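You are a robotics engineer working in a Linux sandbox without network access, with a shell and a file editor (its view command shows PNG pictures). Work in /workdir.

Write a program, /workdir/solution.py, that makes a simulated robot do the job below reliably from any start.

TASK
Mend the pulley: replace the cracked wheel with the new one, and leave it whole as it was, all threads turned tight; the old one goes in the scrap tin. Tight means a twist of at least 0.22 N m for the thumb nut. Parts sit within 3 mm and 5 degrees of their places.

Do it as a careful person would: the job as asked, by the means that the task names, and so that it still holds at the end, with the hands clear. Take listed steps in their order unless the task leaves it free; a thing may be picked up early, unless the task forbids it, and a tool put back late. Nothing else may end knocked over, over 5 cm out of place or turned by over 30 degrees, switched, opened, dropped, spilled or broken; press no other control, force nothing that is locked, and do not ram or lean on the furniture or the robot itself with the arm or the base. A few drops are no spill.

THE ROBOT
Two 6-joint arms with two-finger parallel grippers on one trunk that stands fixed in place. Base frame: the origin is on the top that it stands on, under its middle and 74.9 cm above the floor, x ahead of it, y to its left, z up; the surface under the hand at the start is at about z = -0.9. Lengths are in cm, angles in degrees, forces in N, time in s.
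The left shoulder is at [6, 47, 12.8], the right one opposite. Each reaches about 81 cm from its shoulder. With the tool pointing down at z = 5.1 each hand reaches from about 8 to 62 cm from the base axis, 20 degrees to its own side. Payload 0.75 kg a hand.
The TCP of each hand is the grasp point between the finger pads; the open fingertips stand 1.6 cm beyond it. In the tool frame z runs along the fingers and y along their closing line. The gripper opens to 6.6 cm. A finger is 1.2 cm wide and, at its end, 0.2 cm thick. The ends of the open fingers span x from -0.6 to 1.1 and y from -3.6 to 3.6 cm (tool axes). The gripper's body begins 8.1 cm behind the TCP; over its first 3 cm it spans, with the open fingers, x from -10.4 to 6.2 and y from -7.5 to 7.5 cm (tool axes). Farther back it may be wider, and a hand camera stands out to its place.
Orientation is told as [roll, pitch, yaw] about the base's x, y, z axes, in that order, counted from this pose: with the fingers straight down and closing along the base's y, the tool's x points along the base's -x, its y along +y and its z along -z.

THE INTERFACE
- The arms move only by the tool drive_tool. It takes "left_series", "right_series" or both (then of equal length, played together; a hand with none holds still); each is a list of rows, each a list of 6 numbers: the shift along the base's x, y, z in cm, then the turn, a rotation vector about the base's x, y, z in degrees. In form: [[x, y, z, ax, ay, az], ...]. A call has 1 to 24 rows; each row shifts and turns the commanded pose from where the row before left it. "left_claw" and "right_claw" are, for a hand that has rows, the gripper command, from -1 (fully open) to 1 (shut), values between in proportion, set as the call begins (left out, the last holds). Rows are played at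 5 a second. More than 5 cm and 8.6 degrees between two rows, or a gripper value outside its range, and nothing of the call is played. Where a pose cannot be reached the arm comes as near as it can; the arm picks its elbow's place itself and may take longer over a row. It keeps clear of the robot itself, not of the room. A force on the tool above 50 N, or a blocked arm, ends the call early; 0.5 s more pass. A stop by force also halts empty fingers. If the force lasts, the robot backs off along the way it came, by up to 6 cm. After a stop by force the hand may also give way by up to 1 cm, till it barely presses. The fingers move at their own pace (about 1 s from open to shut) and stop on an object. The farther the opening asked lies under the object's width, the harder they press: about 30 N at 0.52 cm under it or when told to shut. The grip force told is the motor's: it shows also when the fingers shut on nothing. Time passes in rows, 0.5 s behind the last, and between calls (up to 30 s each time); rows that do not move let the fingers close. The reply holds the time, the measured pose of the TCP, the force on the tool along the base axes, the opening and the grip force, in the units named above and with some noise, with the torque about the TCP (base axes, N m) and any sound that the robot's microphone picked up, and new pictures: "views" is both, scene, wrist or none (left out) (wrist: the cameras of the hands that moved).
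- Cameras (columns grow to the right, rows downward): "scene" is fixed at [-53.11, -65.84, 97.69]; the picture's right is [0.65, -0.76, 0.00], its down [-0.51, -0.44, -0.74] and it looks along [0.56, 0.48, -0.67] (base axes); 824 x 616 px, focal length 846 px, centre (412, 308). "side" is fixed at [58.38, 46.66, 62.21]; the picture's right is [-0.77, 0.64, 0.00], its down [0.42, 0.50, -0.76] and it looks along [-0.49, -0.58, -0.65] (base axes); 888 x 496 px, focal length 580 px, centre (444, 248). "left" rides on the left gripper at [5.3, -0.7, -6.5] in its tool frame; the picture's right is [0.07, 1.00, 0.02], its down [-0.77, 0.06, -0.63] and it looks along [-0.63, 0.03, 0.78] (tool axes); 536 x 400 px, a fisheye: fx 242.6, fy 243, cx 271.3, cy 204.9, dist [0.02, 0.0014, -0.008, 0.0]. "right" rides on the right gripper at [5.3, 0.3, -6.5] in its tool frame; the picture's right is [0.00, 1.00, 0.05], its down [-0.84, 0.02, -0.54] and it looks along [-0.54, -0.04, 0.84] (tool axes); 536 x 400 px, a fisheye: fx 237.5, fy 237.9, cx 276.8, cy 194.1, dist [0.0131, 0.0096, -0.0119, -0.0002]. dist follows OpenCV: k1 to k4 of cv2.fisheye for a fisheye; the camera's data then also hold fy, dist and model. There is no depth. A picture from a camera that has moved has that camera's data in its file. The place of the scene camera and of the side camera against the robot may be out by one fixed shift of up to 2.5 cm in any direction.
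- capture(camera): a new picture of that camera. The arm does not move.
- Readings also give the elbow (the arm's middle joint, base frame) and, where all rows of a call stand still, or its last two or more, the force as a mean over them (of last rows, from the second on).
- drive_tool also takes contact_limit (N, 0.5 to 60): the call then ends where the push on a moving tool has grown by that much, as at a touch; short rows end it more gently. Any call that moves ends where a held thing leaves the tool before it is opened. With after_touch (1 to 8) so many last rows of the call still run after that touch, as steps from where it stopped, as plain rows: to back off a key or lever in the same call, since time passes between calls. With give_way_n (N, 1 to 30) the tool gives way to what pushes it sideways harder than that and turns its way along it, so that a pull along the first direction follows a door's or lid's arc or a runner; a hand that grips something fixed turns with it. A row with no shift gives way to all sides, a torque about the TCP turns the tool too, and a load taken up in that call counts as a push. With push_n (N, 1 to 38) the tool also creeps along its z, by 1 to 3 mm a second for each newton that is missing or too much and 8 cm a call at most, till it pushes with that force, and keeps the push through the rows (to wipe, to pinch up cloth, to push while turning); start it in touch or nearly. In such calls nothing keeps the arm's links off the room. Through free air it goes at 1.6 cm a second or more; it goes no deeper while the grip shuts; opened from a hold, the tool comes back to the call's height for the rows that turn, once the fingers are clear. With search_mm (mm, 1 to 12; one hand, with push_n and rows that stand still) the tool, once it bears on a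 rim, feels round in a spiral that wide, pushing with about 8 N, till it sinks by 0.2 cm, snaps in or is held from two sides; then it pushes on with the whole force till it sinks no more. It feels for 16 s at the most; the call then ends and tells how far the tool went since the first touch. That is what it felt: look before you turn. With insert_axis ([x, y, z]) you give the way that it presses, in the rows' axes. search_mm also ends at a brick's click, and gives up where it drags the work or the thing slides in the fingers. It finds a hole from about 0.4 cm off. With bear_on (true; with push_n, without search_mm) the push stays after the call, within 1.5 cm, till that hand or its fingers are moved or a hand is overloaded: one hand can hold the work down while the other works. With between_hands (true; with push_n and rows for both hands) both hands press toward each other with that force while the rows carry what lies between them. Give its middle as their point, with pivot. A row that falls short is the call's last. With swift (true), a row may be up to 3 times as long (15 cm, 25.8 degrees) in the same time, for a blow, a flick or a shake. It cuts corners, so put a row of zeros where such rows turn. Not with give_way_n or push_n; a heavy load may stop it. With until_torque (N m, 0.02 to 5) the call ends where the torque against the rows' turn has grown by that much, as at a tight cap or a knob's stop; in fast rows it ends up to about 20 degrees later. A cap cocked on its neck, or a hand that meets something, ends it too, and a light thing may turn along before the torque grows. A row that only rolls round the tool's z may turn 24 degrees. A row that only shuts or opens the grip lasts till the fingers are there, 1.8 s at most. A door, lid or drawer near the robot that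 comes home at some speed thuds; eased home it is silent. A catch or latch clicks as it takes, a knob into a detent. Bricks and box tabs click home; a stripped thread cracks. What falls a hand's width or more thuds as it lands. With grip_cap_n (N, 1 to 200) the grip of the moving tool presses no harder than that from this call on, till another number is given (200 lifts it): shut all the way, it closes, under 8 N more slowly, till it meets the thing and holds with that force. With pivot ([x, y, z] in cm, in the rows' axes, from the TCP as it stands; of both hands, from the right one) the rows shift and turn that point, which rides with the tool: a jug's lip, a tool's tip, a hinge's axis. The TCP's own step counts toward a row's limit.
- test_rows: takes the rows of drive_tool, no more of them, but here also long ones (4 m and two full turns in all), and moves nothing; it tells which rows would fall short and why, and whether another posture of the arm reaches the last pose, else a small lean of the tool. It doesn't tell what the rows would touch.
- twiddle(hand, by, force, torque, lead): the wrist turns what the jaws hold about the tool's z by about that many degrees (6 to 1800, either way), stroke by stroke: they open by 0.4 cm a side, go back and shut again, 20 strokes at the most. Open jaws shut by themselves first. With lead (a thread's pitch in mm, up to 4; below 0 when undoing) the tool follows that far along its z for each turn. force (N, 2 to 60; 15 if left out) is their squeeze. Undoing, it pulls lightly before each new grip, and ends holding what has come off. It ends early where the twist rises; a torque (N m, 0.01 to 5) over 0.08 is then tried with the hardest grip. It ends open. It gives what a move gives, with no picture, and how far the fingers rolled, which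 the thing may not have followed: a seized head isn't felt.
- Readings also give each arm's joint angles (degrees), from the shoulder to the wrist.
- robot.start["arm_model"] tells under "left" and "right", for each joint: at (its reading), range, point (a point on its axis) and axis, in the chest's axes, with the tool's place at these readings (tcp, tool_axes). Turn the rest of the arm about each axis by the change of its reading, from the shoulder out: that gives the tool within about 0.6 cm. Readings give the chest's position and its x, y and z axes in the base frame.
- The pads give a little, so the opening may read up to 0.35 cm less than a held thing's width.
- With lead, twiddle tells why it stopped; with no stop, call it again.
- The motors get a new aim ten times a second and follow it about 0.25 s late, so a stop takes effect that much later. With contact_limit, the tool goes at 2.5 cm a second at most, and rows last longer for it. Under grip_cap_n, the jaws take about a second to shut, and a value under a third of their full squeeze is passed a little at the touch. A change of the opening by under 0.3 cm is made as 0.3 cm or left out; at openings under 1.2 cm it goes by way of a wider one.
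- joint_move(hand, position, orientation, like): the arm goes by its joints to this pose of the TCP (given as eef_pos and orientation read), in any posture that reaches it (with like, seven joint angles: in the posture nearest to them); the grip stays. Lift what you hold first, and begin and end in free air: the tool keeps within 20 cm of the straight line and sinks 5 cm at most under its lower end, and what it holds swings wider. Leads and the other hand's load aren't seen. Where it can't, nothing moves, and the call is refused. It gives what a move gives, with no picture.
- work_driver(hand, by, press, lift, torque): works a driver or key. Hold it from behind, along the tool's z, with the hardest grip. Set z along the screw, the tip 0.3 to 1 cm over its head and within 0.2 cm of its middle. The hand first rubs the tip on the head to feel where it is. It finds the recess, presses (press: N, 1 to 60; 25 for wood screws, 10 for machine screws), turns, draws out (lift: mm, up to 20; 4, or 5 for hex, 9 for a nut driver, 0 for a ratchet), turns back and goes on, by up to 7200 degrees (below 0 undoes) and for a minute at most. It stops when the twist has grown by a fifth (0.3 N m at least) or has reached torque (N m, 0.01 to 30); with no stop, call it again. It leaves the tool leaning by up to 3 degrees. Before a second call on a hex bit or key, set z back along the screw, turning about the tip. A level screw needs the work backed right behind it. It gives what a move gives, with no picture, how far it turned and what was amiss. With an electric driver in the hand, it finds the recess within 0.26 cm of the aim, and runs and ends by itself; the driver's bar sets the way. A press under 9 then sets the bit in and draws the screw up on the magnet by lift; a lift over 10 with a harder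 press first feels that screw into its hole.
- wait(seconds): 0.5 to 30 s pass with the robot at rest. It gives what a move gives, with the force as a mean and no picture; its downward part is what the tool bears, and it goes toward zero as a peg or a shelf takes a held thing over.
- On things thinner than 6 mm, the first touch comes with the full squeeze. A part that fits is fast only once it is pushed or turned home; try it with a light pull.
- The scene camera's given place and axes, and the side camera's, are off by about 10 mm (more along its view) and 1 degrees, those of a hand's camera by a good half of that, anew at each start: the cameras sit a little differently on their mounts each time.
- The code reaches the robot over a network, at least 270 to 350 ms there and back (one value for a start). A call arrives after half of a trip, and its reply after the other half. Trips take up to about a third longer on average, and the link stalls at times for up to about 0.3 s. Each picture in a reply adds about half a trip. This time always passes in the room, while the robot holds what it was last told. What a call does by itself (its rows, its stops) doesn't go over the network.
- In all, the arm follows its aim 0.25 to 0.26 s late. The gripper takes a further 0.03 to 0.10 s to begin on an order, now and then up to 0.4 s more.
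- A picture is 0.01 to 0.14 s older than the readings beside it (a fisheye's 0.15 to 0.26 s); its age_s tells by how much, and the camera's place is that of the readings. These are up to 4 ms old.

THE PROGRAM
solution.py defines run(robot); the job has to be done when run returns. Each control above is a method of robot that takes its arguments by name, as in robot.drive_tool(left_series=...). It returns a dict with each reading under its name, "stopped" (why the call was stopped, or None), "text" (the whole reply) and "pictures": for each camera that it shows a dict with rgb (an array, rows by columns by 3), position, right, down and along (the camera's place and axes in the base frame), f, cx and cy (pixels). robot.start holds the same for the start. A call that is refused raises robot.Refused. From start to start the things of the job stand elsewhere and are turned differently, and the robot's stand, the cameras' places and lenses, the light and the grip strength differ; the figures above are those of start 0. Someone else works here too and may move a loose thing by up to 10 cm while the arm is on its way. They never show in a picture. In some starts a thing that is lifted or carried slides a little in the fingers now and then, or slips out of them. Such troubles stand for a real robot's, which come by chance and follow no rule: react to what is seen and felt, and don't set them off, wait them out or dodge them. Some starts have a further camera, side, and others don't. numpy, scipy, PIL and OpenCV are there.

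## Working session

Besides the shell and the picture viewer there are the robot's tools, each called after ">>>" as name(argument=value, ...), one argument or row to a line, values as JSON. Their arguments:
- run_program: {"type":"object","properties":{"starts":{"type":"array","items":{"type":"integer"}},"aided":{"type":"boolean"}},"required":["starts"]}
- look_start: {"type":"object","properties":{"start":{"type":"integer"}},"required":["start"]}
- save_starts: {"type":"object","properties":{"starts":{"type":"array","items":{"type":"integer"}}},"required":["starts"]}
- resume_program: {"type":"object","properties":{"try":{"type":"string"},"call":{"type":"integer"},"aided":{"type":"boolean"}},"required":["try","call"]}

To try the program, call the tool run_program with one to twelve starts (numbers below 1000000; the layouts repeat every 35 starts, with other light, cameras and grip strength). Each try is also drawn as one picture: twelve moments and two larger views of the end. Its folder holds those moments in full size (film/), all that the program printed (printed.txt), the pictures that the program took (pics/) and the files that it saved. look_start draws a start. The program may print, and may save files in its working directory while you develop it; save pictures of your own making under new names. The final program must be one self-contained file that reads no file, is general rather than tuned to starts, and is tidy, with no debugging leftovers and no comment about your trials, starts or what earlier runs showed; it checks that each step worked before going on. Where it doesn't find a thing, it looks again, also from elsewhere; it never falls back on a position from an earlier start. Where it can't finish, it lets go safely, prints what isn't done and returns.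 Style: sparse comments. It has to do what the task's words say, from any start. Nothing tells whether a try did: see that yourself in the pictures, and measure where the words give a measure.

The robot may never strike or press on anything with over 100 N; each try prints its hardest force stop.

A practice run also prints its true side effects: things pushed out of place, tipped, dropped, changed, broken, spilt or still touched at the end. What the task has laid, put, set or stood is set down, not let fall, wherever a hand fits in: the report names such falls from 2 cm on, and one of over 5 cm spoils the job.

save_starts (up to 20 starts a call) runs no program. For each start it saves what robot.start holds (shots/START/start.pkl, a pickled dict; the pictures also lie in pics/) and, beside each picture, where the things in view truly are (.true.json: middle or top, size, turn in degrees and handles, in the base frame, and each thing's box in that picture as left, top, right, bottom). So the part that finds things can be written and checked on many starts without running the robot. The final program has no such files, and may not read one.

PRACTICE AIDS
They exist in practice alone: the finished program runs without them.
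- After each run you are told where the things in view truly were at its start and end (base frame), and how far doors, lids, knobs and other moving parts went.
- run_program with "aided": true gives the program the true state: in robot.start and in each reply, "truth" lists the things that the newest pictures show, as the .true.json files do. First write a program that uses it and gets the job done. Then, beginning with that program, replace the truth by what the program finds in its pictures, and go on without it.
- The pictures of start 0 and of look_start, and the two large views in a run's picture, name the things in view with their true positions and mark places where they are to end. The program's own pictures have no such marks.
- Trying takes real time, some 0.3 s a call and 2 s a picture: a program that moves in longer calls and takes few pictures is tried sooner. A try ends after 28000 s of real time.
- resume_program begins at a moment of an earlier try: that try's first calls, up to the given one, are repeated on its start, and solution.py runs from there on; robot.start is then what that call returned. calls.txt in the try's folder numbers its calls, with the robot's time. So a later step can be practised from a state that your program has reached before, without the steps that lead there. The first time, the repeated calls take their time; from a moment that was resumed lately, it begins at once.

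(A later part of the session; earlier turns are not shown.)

```bash
cd /workdir && grep -v -E "\] (grip|roll|back) " runs/009_start0/notes.txt | sed -e 's/, (\[17.4.*//' -e 's/ F=\[[^]]*,\([^,]*\)\]/ Fz=\1/' | cut -c1-215
```

```text
[5 t=10] mount 0.93
[8 t=18] view 0.96 p=[17.85  0.32 12.98] roll=0.5 lag=[-0.03 -0.01  0.   -0.3  -0.19 -0.09] Fz= -0.1 Tz=0.07 w=6.6 g=0.0 
[10 t=22] view 0.95 p=[18.08  0.26 12.99] roll=80.1 lag=[-0.02  0.03 -0.05  0.08  0.14 -0.23] Fz= 0.1 Tz=-0.11 w=6.6 g=0.0 
[12 t=27] view 0.95 p=[17.94  0.34 13.09] roll=-80.2 lag=[-0.01 -0.01  0.05 -0.07 -0.44  0.3 ] Fz= 0.3 Tz=0.01 w=6.6 g=0.0 
[14 t=31] view 0.96 p=[18.05  0.34 12.98] roll=-160.3 lag=[ 0.02 -0.04  0.08 -0.04 -0.45  0.13] Fz= -1.2 Tz=0.05 w=6.6 g=0.0 
[14 t=31] cal 100.81 [ 0.02  0.27  0.27 -0.23  0.4   0.51] [-0.12  0.11 -0.3   0.    0.    0.03]
[16 t=34] fix 0.93 [-0.02 -0.11  0.01 -0.2  -0.17  0.04]
[18 t=42] hover [18.3   4.89  7.64] p=[18.36  4.9  10.29] roll=-160.2 lag=[ 0.01  0.03  0.01  0.02 -0.02  0.03] Fz= -1.1 Tz=0.05 w=4.8 g=0.0 
[19 t=44] down p=[18.34  4.86  7.58] roll=-160.2 lag=[ 0.14  0.58  0.36  0.08 -0.03 -0.15] Fz= 3.5 Tz=-0.06 w=4.8 g=0.1 
[21 t=47] loosen p=[18.28  4.88  7.56] roll=-156.4 lag=[ 0.02  0.11 -0.22 -0.04  0.17  0.44] Fz= 0.0 Tz=-0.16 w=2.96 g=30.0  [([18.5, 4.8, 6.8], -93.0, 0)
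[22 t=48] loosen p=[18.28  4.87  7.56] roll=-152.9 lag=[-0.01 -0.06  0.09  0.02 -0.1   0.48] Fz= 0.1 Tz=-0.14 w=2.96 g=29.7  [([18.5, 4.8, 6.8], -90.0, 0)
[23 t=49] loosen p=[18.27  4.87  7.56] roll=-149.1 lag=[-0.    0.05 -0.08 -0.03  0.11  0.21] Fz= 0.1 Tz=-0.09 w=2.96 g=30.0  [([18.5, 4.8, 6.8], -86.0, 0)
[24 t=50] loosen p=[18.27  4.86  7.56] roll=-145.8 lag=[-0.   -0.05  0.08  0.   -0.09  0.69] Fz= 0.8 Tz=-0.17 w=2.96 g=30.0  [([18.5, 4.8, 6.8], -83.0, 0)
[25 t=51] loosen p=[18.27  4.86  7.56] roll=-142.5 lag=[-0.02  0.02 -0.02  0.06  0.03  0.65] Fz= 1.1 Tz=-0.17 w=2.96 g=29.3  [([18.5, 4.8, 6.8], -79.0, 0)
[47 t=119] pull -0.00 p=[18.36  5.14  8.24] roll=159.6 lag=[-0.14 -1.22 -0.5   0.22  0.49 -0.35] Fz= -5.5 Tz=0.01 w=3.0 g=30.6  [([18.5, 4.8, 7.4], 16.0, 0)
[53 t=134] pull 0.01 p=[18.36  4.93  8.65] roll=160.2 lag=[ 0.11 -1.08 -0.69 -0.15  0.76 -0.22] Fz= -8.2 Tz=-0.13 w=2.96 g=29.5  [([18.5, 4.8, 7.6], -23.0, 0)
[59 t=148] pull 0.63 p=[18.25  5.16  9.06] roll=159.8 lag=[ 0.21 -0.59 -0.21 -0.35 -0.29  0.12] Fz= -5.0 Tz=-0.08 w=3.04 g=30.3  [([18.4, 4.9, 8.3], -63.0, 1)
[61 t=152] inhand 1.00 [-0.05 -0.05  1.91] [ 0.32 -0.01  1.75] [ 0.01  0.   -1.  ]
[63 t=156] inhand 0.97 [ 0.32 -0.01  1.75] [0.31 0.   1.75] [ 0.02 -0.   -1.  ]
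[65 t=161] inhand 0.91 [0.31 0.   1.75] [0.31 0.   1.75] [ 0.01 -0.   -1.  ]
[65 t=161] fix 1.00 [-0.07  0.01  0.02 -0.04 -0.02  0.  ]
[68 t=174] OFF (0, 0) settled [0.04 0.01 1.41] p=[18.36  5.2   9.89] roll=160.0 lag=[ 0.04  0.05  0.04 -0.03 -0.06  0.02] Fz= -2.7 Tz=-0.02 w=3.04 g=29.6  [([18.6, 4.9, 9.1], -63.0, 1)
[69 t=176]   z 0.80 [ 0.1  -0.19  0.74] p=[18.41  5.02  9.22] roll=160.0 lag=[ 0.21  0.58  0.36 -0.11  0.41  0.16] Fz= 2.0 Tz=-0.04 w=3.04 g=30.0 
[70 t=177]   z 0.50 [ 0.12 -0.13  0.45] p=[18.43  5.07  8.93] roll=159.8 lag=[ 0.21 -0.09  0.52  0.01  0.05  0.24] Fz= 1.6 Tz=-0.08 w=3.04 g=29.8 
[71 t=178]   z 0.20 [ 0.11 -0.11  0.22] p=[18.42  5.1   8.7 ] roll=160.2 lag=[ 0.17  0.37  0.37  0.23  0.14 -0.06] Fz= 3.2 Tz=-0.11 w=3.04 g=29.8 
[72 t=180]   z -0.10 [-0.04 -0.1  -0.06] p=[18.28  5.09  8.42] roll=160.2 lag=[-0.01  0.46  0.77  0.17 -0.51 -0.6 ] Fz= 6.6 Tz=0.07 w=3.04 g=30.2 
[73 t=181]   z -0.40 [-0.04 -0.11 -0.05] p=[18.28  5.11  8.42] roll=160.2 lag=[-0.2   0.64  0.54 -0.13 -0.32 -0.53] Fz= 9.7 Tz=0.02 w=3.04 g=30.2 
[74 t=183]   z -0.70 [-0.05 -0.11 -0.05] p=[18.27  5.11  8.42] roll=160.2 lag=[-0.13  1.21  0.82 -0.25 -0.81 -0.48] Fz= 11.5 Tz=-0.04 w=3.04 g=30.2 
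[74 t=183] [([18.5, 4.8, 7.6], -63.0, 0)
[75 t=187]   swayed [-0.04 -0.11 -0.06] p=[18.28  5.11  8.41] roll=159.8 lag=[-0.26  1.52  0.51 -0.28 -0.5  -0.28] Fz= 14.7 Tz=0.11 w=3.04 g=30.0  [([18.5, 4.8, 7.6], -63.0, 0)
[76 t=188] pull 0.56 p=[18.28  5.13  8.97] roll=160.1 lag=[ 0.   -0.76 -0.26  0.03 -0.04 -0.27] Fz= -4.9 Tz=0.03 w=3.04 g=30.1  [([18.5, 4.8, 8.2], -63.0, 0)
[78 t=191] inhand 0.89 [0.31 0.   1.75] [0.33 0.01 1.73] [ 0.02 -0.01 -1.  ]
[78 t=191] fix 1.00 [ 0.02 -0.1   0.01 -0.04 -0.02  0.  ]
[80 t=200] OFF (0, 0) settled [0.03 0.04 1.47] p=[18.36  5.25  9.93] roll=159.9 lag=[ 0.    0.04  0.01  0.02 -0.04  0.01] Fz= -1.1 Tz=0.03 w=3.04 g=29.5  [([18.5, 5.0, 9.1], -63.0, 0)
[81 t=201]   z 0.80 [ 0.01 -0.14  0.77] p=[18.34  5.09  9.23] roll=160.1 lag=[0.01 0.62 0.36 0.06 0.19 0.14] Fz= 2.0 Tz=-0.07 w=3.04 g=30.4 
[82 t=202]   z 0.50 [ 0.13 -0.16  0.44] p=[18.45  5.07  8.9 ] roll=159.8 lag=[-0.04  0.43  0.37  0.16  0.33 -0.04] Fz= 1.6 Tz=-0.04 w=3.04 g=29.9 
[83 t=204]   z 0.20 [-0.01 -0.21 -0.03] p=[18.31  5.02  8.42] roll=160.1 lag=[-0.07 -0.02  0.22  0.1   0.61 -0.05] Fz= -1.2 Tz=0.07 w=3.04 g=30.5 
[84 t=205]   z -0.10 [-0.01 -0.22 -0.03] p=[18.31  5.01  8.42] roll=160.0 lag=[-0.19  0.08  0.46 -0.14  0.46 -0.07] Fz= 0.1 Tz=0.01 w=3.04 g=30.2 
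[85 t=207]   z -0.40 [-0.01 -0.22 -0.04] p=[18.31  5.02  8.41] roll=160.1 lag=[-0.25  0.71  0.59 -0.08 -0.07 -0.06] Fz= 10.7 Tz=-0.03 w=3.04 g=30.2 
[86 t=208]   z -0.70 [-0.02 -0.22 -0.04] p=[18.3   5.02  8.41] roll=160.1 lag=[-0.18  1.25  0.77 -0.22 -0.44 -0.14] Fz= 14.6 Tz=0.0 w=3.04 g=30.0 
[86 t=208] [([18.5, 4.8, 7.6], -63.0, 0)
[87 t=212]   swayed [-0.02 -0.22 -0.04] p=[18.3   5.02  8.41] roll=160.1 lag=[-0.33  1.58  0.46 -0.24 -0.14 -0.36] Fz= 12.4 Tz=0.05 w=3.04 g=30.2  [([18.5, 4.8, 7.6], -63.0, 0)
[88 t=214] pull 0.46 p=[18.3   5.    8.87] roll=160.1 lag=[-0.02 -0.88 -0.27  0.04  0.15  0.02] Fz= -5.8 Tz=-0.03 w=3.04 g=30.2  [([18.5, 4.8, 8.1], -63.0, 0)
[90 t=216] inhand 0.77 [0.33 0.01 1.73] [0.24 0.01 1.78] [ 0.05 -0.   -1.  ]
[90 t=216] fix 1.00 [ 0.    0.14 -0.01 -0.02 -0.02  0.01]
[93 t=229] OFF (0.1, 0) settled [0.15 0.05 1.33] p=[18.47  5.18  9.83] roll=159.9 lag=[ 0.02 -0.01  0.05  0.04 -0.11  0.03] Fz= -0.9 Tz=-0.04 w=3.04 g=30.4  [([18.6, 4.8, 9.0], -63.0, 0)
[94 t=230]   z 0.80 [ 0.13 -0.11  0.84] p=[18.46  5.04  9.34] roll=159.9 lag=[ 0.15  0.85  0.14 -0.03  0.39  0.35] Fz= 2.0 Tz=-0.03 w=3.04 g=30.1 
[95 t=232]   z 0.50 [ 0.19 -0.06  0.54] p=[18.51  5.08  9.04] roll=160.5 lag=[ 0.11  0.71  0.36  0.06  0.01 -0.23] Fz= 1.8 Tz=-0.07 w=3.04 g=30.0 
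[96 t=233]   z 0.20 [-0.01 -0.03  0.13] p=[18.33  5.11  8.63] roll=160.0 lag=[-0.04  0.66  0.22 -0.08  0.02 -0.15] Fz= 6.6 Tz=0.07 w=3.04 g=31.6 
[97 t=234]   z -0.10 [-0.02  0.01 -0.07] p=[18.31  5.14  8.43] roll=160.2 lag=[-0.15  0.64  0.22 -0.26 -0.44  0.27] Fz= 2.1 Tz=-0.06 w=3.04 g=30.3 
[98 t=236]   z -0.40 [-0.02  0.   -0.07] p=[18.31  5.14  8.42] roll=160.1 lag=[-0.33  0.96  0.56 -0.22 -0.67 -0.32] Fz= 9.9 Tz=0.09 w=3.04 g=29.7 
[99 t=238]   z -0.70 [-0.02  0.01 -0.07] p=[18.31  5.15  8.42] roll=160.0 lag=[-0.27  1.32  0.61 -0.3  -0.86  0.19] Fz= 13.3 Tz=0.01 w=3.04 g=29.8 
[99 t=238] [([18.5, 4.8, 7.6], -63.0, 0)
[100 t=242]   swayed [-0.03 -0.   -0.07] p=[18.29  5.15  8.42] roll=160.4 lag=[-0.36  1.75  0.13 -0.5  -0.35 -0.3 ] Fz= 11.6 Tz=0.03 w=3.04 g=29.9  [([18.5, 4.8, 7.6], -62.0, 0)
[101 t=243] pull 0.50 p=[18.32  5.19  8.92] roll=160.4 lag=[ 0.2  -0.7  -0.48 -0.12  0.29  0.37] Fz= -4.0 Tz=-0.07 w=3.04 g=30.2  [([18.5, 4.8, 8.1], -62.0, 0)
[103 t=245] inhand 0.94 [0.24 0.01 1.78] [0.34 0.01 1.71] [ 0.02 -0.01 -1.  ]
[103 t=245] fix 1.00 [ 0.02 -0.03 -0.02 -0.02  0.01  0.05]
[107 t=262] OFF (-0.2, 0) settled [-0.24 -0.    1.44] p=[18.09  5.23  9.87] roll=160.0 lag=[-0.01  0.1  -0.02 -0.02 -0.01  0.03] Fz= -1.5 Tz=-0.03 w=3.04 g=30.9  [([18.3, 4.9, 9.1], -63.0, 0)
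[108 t=264]   z 0.80 [-0.2   0.04  0.81] p=[18.13  5.26  9.24] roll=160.2 lag=[-0.1   0.67  0.36  0.06 -0.28 -0.17] Fz= 2.0 Tz=-0.05 w=3.04 g=30.2 
[109 t=266]   z 0.50 [-0.22 -0.05  0.42] p=[18.11  5.18  8.85] roll=160.0 lag=[-0.11  0.56  0.33  0.12 -0.   -0.33] Fz= 2.1 Tz=0.06 w=3.04 g=30.2 
[110 t=267]   z 0.20 [-0.   -0.06  0.1 ] p=[18.32  5.17  8.53] roll=160.1 lag=[ 0.04  0.44  0.49  0.22 -0.02 -0.15] Fz= 0.1 Tz=-0.09 w=3.04 g=30.1 
[111 t=268]   z -0.10 [-0.01 -0.12 -0.03] p=[18.32  5.12  8.4 ] roll=160.0 lag=[ 0.38  0.18  0.58  0.17 -0.06 -0.4 ] Fz= 4.6 Tz=0.04 w=3.04 g=29.9 
[112 t=269]   z -0.40 [-0.02 -0.12 -0.03] p=[18.31  5.12  8.4 ] roll=160.1 lag=[ 0.49  0.77  0.86 -0.07 -0.56 -0.13] Fz= 10.2 Tz=0.04 w=3.04 g=29.7 
[113 t=271]   z -0.70 [-0.02 -0.11 -0.04] p=[18.31  5.13  8.39] roll=160.1 lag=[ 0.48  1.18  0.9  -0.04 -0.73 -0.45] Fz= 14.1 Tz=0.07 w=3.04 g=29.9 
[113 t=271] [([18.5, 4.8, 7.6], -63.0, 0)
[114 t=275]   swayed [-0.01 -0.12 -0.04] p=[18.31  5.13  8.39] roll=159.8 lag=[ 0.28  1.66  0.34  0.06 -0.08 -0.46] Fz= 12.5 Tz=0.1 w=3.04 g=29.8  [([18.5, 4.8, 7.6], -63.0, 0)
[115 t=276] pull 0.54 p=[18.26  5.17  8.93] roll=160.0 lag=[-0.17 -0.77 -0.29  0.14 -0.07 -0.47] Fz= -4.8 Tz=0.03 w=3.04 g=29.9  [([18.4, 4.8, 8.2], -63.0, 0)
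[117 t=279] inhand 0.94 [0.34 0.01 1.71] [0.34 0.02 1.71] [ 0.02 -0.01 -1.  ]
[117 t=279] fix 1.00 [-0.06  0.01 -0.   -0.02 -0.01 -0.  ]
[118 t=283] OFF (0, 0.2) settled [-0.06  0.21  1.08] p=[18.27  5.43  9.51] roll=160.1 lag=[ 0.  0.  0. -0.  0.  0.] Fz= -1.9 Tz=0.03 w=3.04 g=30.0  [([18.5, 5.1, 8.7], -62.0, 0)
[119 t=285]   z 0.80 [-0.04  0.13  0.96] p=[18.3   5.36  9.39] roll=160.1 lag=[-0.27  0.75  0.54 -0.02 -0.32 -0.32] Fz= 2.1 Tz=0.12 w=3.04 g=29.7 
[120 t=286]   z 0.50 [0.08 0.14 0.73] p=[18.41  5.37  9.16] roll=160.3 lag=[ 0.02  0.77  0.65 -0.04 -0.44 -0.22] Fz= 2.5 Tz=0.06 w=3.04 g=30.1 
[121 t=287]   z 0.20 [-0.13  0.1   0.41] p=[18.22  5.34  8.84] roll=160.0 lag=[ 0.03  0.72  0.69 -0.29 -0.55  0.01] Fz= 2.4 Tz=0.06 w=3.04 g=30.2 
[122 t=289]   z -0.10 [-0.06 -0.01  0.17] p=[18.28  5.24  8.59] roll=160.1 lag=[-0.11  0.93  0.48 -0.24  0.05  0.3 ] Fz= 2.2 Tz=-0.07 w=3.04 g=29.9 
[123 t=290]   z -0.40 [-0.07 -0.08 -0.02] p=[18.27  5.17  8.4 ] roll=160.1 lag=[-0.41  0.95  0.66 -0.14 -0.07 -0.26] Fz= 3.8 Tz=0.12 w=3.04 g=29.5 
[124 t=292]   z -0.70 [-0.07 -0.08 -0.02] p=[18.27  5.17  8.4 ] roll=160.0 lag=[-0.41  1.14  0.98 -0.3  -0.62  0.17] Fz= 10.0 Tz=0.0 w=3.04 g=30.0 
[124 t=292] [([18.5, 4.8, 7.6], -62.0, 0)
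[125 t=296]   swayed [-0.07 -0.08 -0.03] p=[18.27  5.17  8.39] roll=160.2 lag=[-0.5   1.5   0.6  -0.45 -0.22 -0.13] Fz= 9.1 Tz=0.0 w=3.04 g=30.5  [([18.5, 4.8, 7.6], -62.0, 0)
[126 t=297] pull 0.86 p=[18.29  5.21  9.25] roll=160.1 lag=[ 0.24 -0.44 -0.16 -0.13 -0.26  0.39] Fz= -4.6 Tz=-0.03 w=3.04 g=30.1  [([18.5, 4.8, 8.4], -62.0, 0)
[128 t=300] inhand 0.91 [0.34 0.02 1.71] [0.29 0.02 1.79] [ 0.03 -0.01 -1.  ]
[128 t=300] fix 1.00 [ 0.02  0.    0.02 -0.02 -0.02  0.  ]
[129 t=304] OFF (0.3, 0) settled [ 0.3  -0.05  1.54] p=[18.64  5.14 10.05] roll=160.2 lag=[0. 0. 0. 0. 0. 0.] Fz= -2.2 Tz=0.02 w=3.04 g=29.9  [([18.8, 4.8, 9.2], -61.0, 0)
[130 t=306]   z 0.80 [0.35 0.   0.77] p=[18.69  5.18  9.28] roll=159.8 lag=[ 0.09  0.56  0.45 -0.08 -0.26 -0.28] Fz= 2.4 Tz=0.08 w=3.04 g=29.8 
[131 t=307]   z 0.50 [0.34 0.01 0.41] p=[18.68  5.2   8.92] roll=159.8 lag=[ 0.15  0.82 -0.07  0.04  0.41  0.5 ] Fz= 1.5 Tz=-0.04 w=3.04 g=30.4 
[132 t=308]   z 0.20 [0.35 0.01 0.3 ] p=[18.69  5.19  8.81] roll=159.8 lag=[ 0.19  0.73 -0.18 -0.02 -0.08  0.56] Fz= 1.9 Tz=0.02 w=3.04 g=30.3 
[133 t=310]   z -0.10 [ 0.41 -0.27  0.32] p=[18.74  4.94  8.83] roll=159.9 lag=[0.13 1.1  0.52 0.06 0.21 0.48] Fz= 10.6 Tz=-0.08 w=3.04 g=30.0 
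[134 t=311]   z -0.40 [ 0.47 -0.4   0.32] p=[18.8   4.82  8.83] roll=159.9 lag=[0.05 1.26 0.88 0.11 0.01 0.35] Fz= 11.2 Tz=-0.02 w=3.04 g=30.0 
[135 t=313]   z -0.70 [ 0.49 -0.53  0.36] p=[18.81  4.71  8.86] roll=159.9 lag=[0.13 1.74 0.79 0.02 0.34 0.49] Fz= 14.6 Tz=-0.02 w=3.04 g=29.9 
[135 t=313] [([19.0, 4.3, 8.0], -61.0, 2)
[136 t=317]   swayed [ 0.39 -0.4   0.33] p=[18.72  4.84  8.83] roll=160.1 lag=[ 0.03  2.04  0.47 -0.28  0.26  0.23] Fz= 13.7 Tz=0.03 w=3.04 g=29.8  [([19.0, 4.4, 8.0], -61.0, 1)
[137 t=319] pull 0.59 p=[18.79  4.88  9.42] roll=160.0 lag=[ 0.3  -0.64 -0.3  -0.18  0.04  0.48] Fz= -3.2 Tz=-0.08 w=3.04 g=30.4  [([19.0, 4.5, 8.6], -61.0, 1)
[139 t=321] inhand 0.86 [0.29 0.02 1.79] [0.32 0.01 1.75] [ 0.04 -0.01 -1.  ]
[139 t=321] fix 1.00 [-0.02  0.   -0.   -0.01 -0.02  0.03]
[142 t=334] OFF (0, 0) settled [-0.01 -0.07  1.26] p=[18.31  5.14  9.73] roll=160.2 lag=[-0.02 -0.   -0.04 -0.01  0.14 -0.08] Fz= -0.3 Tz=0.02 w=3.04 g=30.0  [([18.5, 4.8, 8.9], -62.0, 1)
[143 t=336]   z 0.80 [ 0.02 -0.06  0.77] p=[18.34  5.16  9.24] roll=159.9 lag=[-0.14  0.57  0.43  0.1  -0.11 -0.41] Fz= 2.2 Tz=0.1 w=3.04 g=30.1 
[144 t=337]   z 0.50 [-0.02 -0.09  0.44] p=[18.31  5.12  8.91] roll=160.0 lag=[-0.18  0.48  0.51  0.18 -0.13 -0.  ] Fz= 2.6 Tz=0.04 w=3.04 g=30.0 
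[145 t=338]   z 0.20 [-0.04 -0.09  0.23] p=[18.29  5.13  8.7 ] roll=160.0 lag=[-0.23  0.43  0.34  0.07  0.03  0.03] Fz= 1.8 Tz=0.04 w=3.04 g=29.7 
[146 t=339]   z -0.10 [-0.05 -0.08 -0.06] p=[18.28  5.14  8.41] roll=160.0 lag=[-0.29  0.8   0.22  0.06  0.16 -0.04] Fz= 8.7 Tz=0.07 w=3.04 g=29.8 
[147 t=341]   z -0.40 [-0.05 -0.08 -0.06] p=[18.28  5.14  8.41] roll=160.0 lag=[-0.26  1.07  0.42 -0.03 -0.22  0.05] Fz= 11.2 Tz=0.06 w=3.04 g=29.9 
[148 t=342]   z -0.70 [-0.05 -0.08 -0.06] p=[18.28  5.14  8.41] roll=160.0 lag=[-0.24  1.22  0.8  -0.05 -0.84  0.1 ] Fz= 10.6 Tz=0.02 w=3.04 g=30.4 
[148 t=342] [([18.5, 4.8, 7.6], -62.0, 0)
[149 t=346]   swayed [-0.05 -0.08 -0.07] p=[18.28  5.14  8.4 ] roll=160.0 lag=[-0.33  1.58  0.42 -0.21 -0.45 -0.  ] Fz= 12.8 Tz=0.03 w=3.04 g=29.7  [([18.5, 4.8, 7.6], -62.0, 0)
[150 t=348] pull 0.48 p=[18.28  5.18  8.88] roll=159.9 lag=[ 0.09 -0.82 -0.34 -0.13  0.08  0.29] Fz= -3.9 Tz=-0.01 w=3.04 g=30.3  [([18.5, 4.8, 8.1], -62.0, 0)
[152 t=355] screw [-0.08 -0.07 -0.15] p=[18.05  5.11  8.32] roll=-159.3 lag=[-0.12  0.31  0.16 -0.37 -0.31 -0.39] Fz= 6.3 Tz=0.09 w=3.04 g=30.4  [([18.5, 4.8, 7.5], -21.0, 0)
[153 t=356] pull 0.02 p=[18.06  5.1   8.34] roll=-159.3 lag=[ 0.46 -0.76 -0.87 -0.55  1.02  0.68] Fz= -15.7 Tz=-0.11 w=3.04 g=30.1  [([18.5, 4.8, 7.5], -21.0, 0)
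[158 t=369] screw [ 0.08 -0.27 -0.26] p=[18.19  4.87  8.21] roll=-159.4 lag=[-0.13  0.35  0.06  0.15 -0.24 -0.72] Fz= 3.8 Tz=0.09 w=2.92 g=29.6  [([18.5, 4.8, 7.4], 20.0, 0)
[159 t=371] pull -0.00 p=[18.21  4.88  8.21] roll=-159.6 lag=[-0.13 -0.97 -0.9   0.19  1.06 -0.16] Fz= -13.8 Tz=0.06 w=2.92 g=29.6  [([18.5, 4.8, 7.4], 20.0, 0)
[164 t=385] screw [ 0.06 -0.26 -0.5 ] p=[18.19  4.9   7.97] roll=-159.3 lag=[-0.06 -0.03  0.07 -0.07 -0.07 -0.63] Fz= -0.6 Tz=0.12 w=3.0 g=30.3  [([18.5, 4.8, 7.3], 60.0, 0)
[168 t=398] screw [ 0.08 -0.3  -0.61] p=[18.2   4.85  7.87] roll=-159.3 lag=[-0.05  0.05 -0.09 -0.01  0.11 -0.69] Fz= -0.2 Tz=0.16 w=3.0 g=30.0  [([18.5, 4.8, 7.1], 101.0, 0)
[172 t=410] screw [ 0.   -0.18 -0.84] p=[18.13  4.97  7.64] roll=-159.5 lag=[-0.21 -0.    0.04  0.04 -0.01 -0.57] Fz= 0.1 Tz=0.14 w=2.96 g=29.9  [([18.5, 4.8, 7.0], 141.0, 0)
[176 t=422] screw [ 0.12 -0.34 -0.94] p=[18.24  4.82  7.54] roll=-159.3 lag=[-0.03  0.05 -0.11  0.01  0.13 -0.66] Fz= 0.4 Tz=0.11 w=3.0 g=30.1  [([18.5, 4.8, 6.9], -177.0, 0)
[182 t=446] screw [-4.24 -1.95 -1.44] p=[13.96  3.3   7.03] roll=-159.5 lag=[-0.03  0.07 -0.22 -0.03  0.23 -0.5 ] Fz= -0.4 Tz=0.11 w=0.0 g=23.1  [([18.5, 4.8, 6.9], 154.0, 0)
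[186 t=457] STOPPED stopped in row 5 (left hand): the torque grew by the amount asked; the commanded pose is now the measured one
[186 t=457] screw [-0.24 -0.41 -1.02] p=[18.2   4.8   7.44] roll=138.8 lag=[ 0.03  0.42  0.42 -0.13  0.86 -0.41] Fz= -0.4] Tz=-0.29 w=2.96 g=29.7 ['stopped in row 5 (left hand): the torque grew by the amount asked; 
[186 t=457] time: 457.1
left_eef_pos: [18.35, 4.55, 7.74]
left_orientation: [-0.6, 1.7, 64.4]
left_force: [0.6, 0.1, -0.4]
left_wrist_torque: [0.27, 0.11, -0.29]
left_gripper_width: 2.96
left_gripper_force: 29.7
left_joint angles: [73.5, 19.9, 0.0, 92.1, 0.8, 66.2, 137.5]
left_elbow: [10.49, 31.81, 39.02]
right_eef_pos: [20.0, -36.02, 25.1]
right_orientation: [0.5, -0.7, 7.2]
right_force: [0.8, 0.5, 0.6]
right_wrist_torque: [-0.04, 0.02, 0.09]
right_gripper_width: 6.6
right_gripper_force: 0.0
right_joint angles: [38.0, -34.8, 0.0, 116.6, 0.1, 97.3, 30.8]
right_elbow: [-3.6, -54.49, 40.81]
left joints allow a turn about the tool's z of: [310.0, -30.0]
chest position: [0.01, 0.0, 12.8]
chest axes: [[1.0, 0.0, 0.0], [0.0, 1.0, 0.0], [0.0, 0.0, 1.0]]
stopped in row 5 (left hand): the torque grew by the amount asked; the commanded pose is now the measured one
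[187 t=458] still p=[18.2   4.8   7.44] roll=139.2 lag=[ 0.02  0.42  0.42 -0.12  0.87 -0.82] Fz= 0.3 Tz=-0.09 w=2.96 g=29.8 
[189 t=461] tight p=[18.21  4.8   7.44] roll=138.8 lag=[ 0.08 -0.    0.01 -0.17 -0.   -0.95] Fz= -3.2 Tz=0.09 w=2.96 g=29.7  [([18.5, 4.8, 6.8], -36.0, 0)
[191 t=463] tight p=[18.21  4.8   7.44] roll=138.3 lag=[ 0.04  0.04 -0.06 -0.09  0.09 -1.43] Fz= -2.5 Tz=0.1 w=2.96 g=30.5  [([18.5, 4.8, 6.8], -36.0, 0)
[193 t=466] tight p=[18.21  4.8   7.44] roll=137.1 lag=[ 0.02 -0.01  0.02 -0.04 -0.03 -1.27] Fz= 4.0 Tz=0.1 w=2.96 g=29.9  [([18.5, 4.8, 6.8], -37.0, 0)
[195 t=468] tight p=[18.21  4.8   7.44] roll=135.4 lag=[ 0.06  0.02 -0.04 -0.14  0.05 -1.19] Fz= 1.8 Tz=0.11 w=2.96 g=30.0  [([18.5, 4.8, 6.8], -39.0, 0)
[197 t=471] tight p=[18.21  4.8   7.44] roll=133.3 lag=[ 0.03 -0.03  0.04 -0.07 -0.06 -1.34] Fz= 0.7 Tz=0.08 w=2.96 g=30.4  [([18.5, 4.8, 6.8], -41.0, 0)
[199 t=473] tight p=[18.21  4.8   7.44] roll=130.9 lag=[ 0.07  0.01 -0.01 -0.17  0.02 -1.47] Fz= 1.0 Tz=0.09 w=2.96 g=30.2  [([18.5, 4.8, 6.8], -44.0, 0)
[201 t=476] tight p=[18.21  4.8   7.44] roll=128.0 lag=[ 0.11  0.03 -0.05 -0.28  0.07 -1.38] Fz= 1.8 Tz=0.16 w=2.96 g=30.4  [([18.5, 4.8, 6.8], -47.0, 0)
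[203 t=478] tight p=[18.21  4.8   7.44] roll=124.8 lag=[ 0.08 -0.02  0.03 -0.2  -0.05 -1.64] Fz= 2.4 Tz=0.15 w=2.96 g=30.2  [([18.5, 4.8, 6.8], -50.0, 0)
[205 t=480] tight p=[18.22  4.8   7.44] roll=120.9 lag=[ 0.15 -0.02  0.03 -0.32 -0.04 -1.33] Fz= 1.8 Tz=0.14 w=2.96 g=29.7  [([18.5, 4.8, 6.8], -54.0, 0)
[207 t=483] tight p=[18.22  4.81  7.44] roll=116.3 lag=[ 0.23  0.01 -0.03 -0.55 -0.   -0.96] Fz= -3.0 Tz=0.15 w=2.96 g=30.1  [([18.5, 4.8, 6.8], -58.0, 0)
```

```bash
cd /workdir && cat > dev/calls.py <<'E'
import pickle,sys,numpy as np
np.set_printoptions(precision=2,suppress=True,linewidth=200)
L=pickle.load(open(sys.argv[1]+'/log.pkl','rb'))
for i in range(int(sys.argv[2]),min(len(L),int(sys.argv[3])+1)):
    n,k,o=L[i];h='left' if 'left_series' in k else 'right'
    if 'left_eef_pos' not in o: print(i,n,k);continue
    rows=np.array(k.get(h+'_series',[[0]*6]))
    print(i,h[0],len(rows),rows.sum(0),{a.replace(h+'_',''):(round(b,2) if isinstance(b,float) else b) for a,b in k.items() if 'series' not in a and b is not False},'t',o['time'],*[o[h+'_'+x] for x in('eef_pos','orientation','force','wrist_torque','gripper_width','gripper_force')],*[l for l in o['text'].split('\n') if not l.startswith(('left_','right_','chest','time','left joints','right joints'))])
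E
python dev/calls.py runs/009_start0 175 187; for s in 1 23; do grep -v -E "\] (grip|roll|back|view|  z|inhand|fix|\[)" runs/009_start$s/notes.txt | sed -e 's/lag=\[[^]]* \([^ ]*\) *\]/lag5=\1/' -e 's/ F=\[[^]]*,\([^,]*\)\]/ Fz=\1/' -e 's/), (.*//' | cut -c1-170; done
```

```text
175 l 1 [-0.11  0.02  0.02  0.06 -0.08 -0.58] {'claw': 1.0} t 418.1 [18.41, 4.57, 7.95] [0.0, 0.7, 85.7] [-1.5, 2.2, 0.1] [-0.13, 0.12, 0.09] 3.0 29.8
176 l 15 [  -0.16   -0.04   -0.1     1.76  -13.46 -319.83] {'until_torque': 0.25, 'swift': True} t 421.9 [18.38, 4.57, 7.83] [0.5, 0.6, 126.3] [-2.2, 5.0, 0.4] [0.14, -0.1, 0.11] 3.0 30.1
177 l 1 [-0.02  0.   -0.01 -0.08 -0.01  0.62] {'claw': -0.33} t 423.4 [18.42, 4.48, 7.83] [0.5, 0.9, 125.8] [-0.3, 1.7, 0.7] [0.09, 0.09, 0.0] 4.4 0.0
178 l 24 [  0.19   0.3    0.13   0.59  11.02 320.02] {'swift': True} t 429.1 [14.12, 3.07, 7.61] [2.0, 3.1, 80.9] [-13.1, -13.3, -8.6] [0.17, 0.17, -0.78] 4.2 0.1
179 l 1 [-4.49 -1.81 -0.34 -2.17  1.94 -5.7 ] {'claw': 1.0} t 430.6 [14.13, 3.0, 7.49] [1.6, 3.3, 81.1] [1.9, -3.7, 0.4] [0.12, -0.03, -0.01] 0.0 23.6
180 l 24 [   0.01   -0.09   -0.16   -4.88  -12.15 -141.96] {'until_torque': 0.25} t 438.2 [14.1, 2.96, 7.33] [-3.5, -2.0, -61.6] [-0.5, -0.7, -0.2] [0.08, -0.05, 0.07] 0.0 23.3
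181 l 24 [  -0.01    0.01   -0.05   -4.6   -11.81 -142.19] {'until_torque': 0.25} t 443.8 [13.99, 3.05, 7.33] [3.8, -1.0, 155.7] [-2.0, 6.0, -1.3] [-0.1, 0.02, 0.07] 0.0 23.0
182 l 6 [  0.     0.    -0.01  -1.15  -2.95 -35.55] {'until_torque': 0.25} t 445.9 [14.09, 3.03, 7.33] [3.4, 1.6, 120.4] [-1.9, 1.4, -0.4] [0.07, 0.07, 0.11] 0.0 23.1
183 l 1 [-0.03  0.03 -0.05 -0.07  0.04  0.49] {'claw': -0.33} t 447.4 [13.68, 2.87, 7.37] [3.9, 1.7, 119.9] [-3.2, 1.9, -0.6] [-0.08, -0.14, 0.0] 4.32 0.0
184 l 24 [  4.63   1.78   0.21   0.71  11.82 325.78] {'swift': True} t 453.0 [18.64, 4.57, 7.76] [-0.4, 1.6, 85.7] [1.2, -2.7, 1.1] [0.09, 0.03, -0.08] 4.36 0.2
185 l 1 [-0.04 -0.23  0.21 -0.63 -0.27 -0.7 ] {'claw': 1.0} t 454.5 [18.36, 4.55, 7.74] [-0.3, 1.6, 85.5] [-1.3, 1.3, -0.2] [0.1, 0.19, 0.05] 2.96 30.4
186 l 24 [  -0.28   -0.04   -0.07    1.36   -8.16 -142.13] {'until_torque': 0.25} t 457.1 [18.35, 4.55, 7.74] [-0.6, 1.7, 64.4] [0.6, 0.1, -0.4] [0.27, 0.11, -0.29] 2.96 29.7 stopped in row 5 (left hand): the torque grew by the amount asked; the commanded pose is now the measured one
187 l 3 [0. 0. 0. 0. 0. 0.] {} t 458.5 [18.35, 4.55, 7.74] [-0.6, 1.7, 64.8] [-0.9, 1.1, 0.3] [-0.2, -0.28, -0.09] 2.96 29.8
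[5 t=11] mount 0.98
[175 t=425] STOPPED stopped in row 3 (left hand): the torque grew by the amount asked; the commanded pose is now the measured one
[175 t=425] time: 425.2
left_eef_pos: [17.19, 8.1, 7.5]
left_orientation: [0.3, 0.5, 83.0]
left_force: [-1.1, 2.5, -1.0]
left_wrist_torque: [-0.15, -0.01, 0.3]
left_gripper_width: 2.95
left_gripper_force: 33.0
left_joint angles: [73.7, 14.5, 0.0, 101.0, 0.6, 64.2, 156.5]
left_elbow: [9.69, 34.28, 40.39]
right_eef_pos: [19.63, -36.37, 25.3]
right_orientation: [0.3, -0.6, -10.9]
right_force: [-1.3, -0.1, -0.7]
right_wrist_torque: [-0.02, -0.14, -0.04]
right_gripper_width: 6.59
right_gripper_force: 0.1
right_joint angles: [38.2, -35.5, 0.0, 116.7, -0.2, 98.2, 49.0]
right_elbow: [-3.91, -54.79, 40.7]
left joints allow a turn about the tool's z of: [330.0, -20.0]
chest position: [0.0, 0.01, 12.8]
chest axes: [[1.0, 0.0, 0.0], [0.0, 1.0, 0.0], [0.0, 0.0, 1.0]]
stopped in row 3 (left hand): the torque grew by the amount asked; the commanded pose is now the measured one
[5 t=10] mount 1.00
[192 t=505] time: 504.7
left_eef_pos: [20.16, 35.87, 24.86]
left_orientation: [0.1, 0.4, -37.8]
left_force: [0.9, 0.7, 1.8]
left_wrist_torque: [0.08, 0.09, -0.04]
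left_gripper_width: 6.59
left_gripper_force: 0.1
left_joint angles: [38.3, -33.5, 0.0, 116.4, -0.1, 97.6, 0.4]
left_elbow: [-3.08, 54.18, 41.1]
right_eef_pos: [16.52, -14.82, 11.48]
right_orientation: [0.3, -0.9, -128.3]
right_force: [-0.5, -5.4, -2.3]
right_wrist_torque: [0.11, 0.01, 0.07]
right_gripper_width: 0.0
right_gripper_force: 23.8
right_joint angles: [71.9, 0.8, 0.0, 111.3, 0.1, 68.8, -160.0]
right_elbow: [8.0, -40.89, 42.7]
right joints allow a turn about the tool's z of: [330.0, -10.0]
chest position: [-0.01, 0.01, 12.81]
chest axes: [[1.0, 0.0, 0.0], [0.0, 1.0, 0.0], [0.0, 0.0, 1.0]]
```

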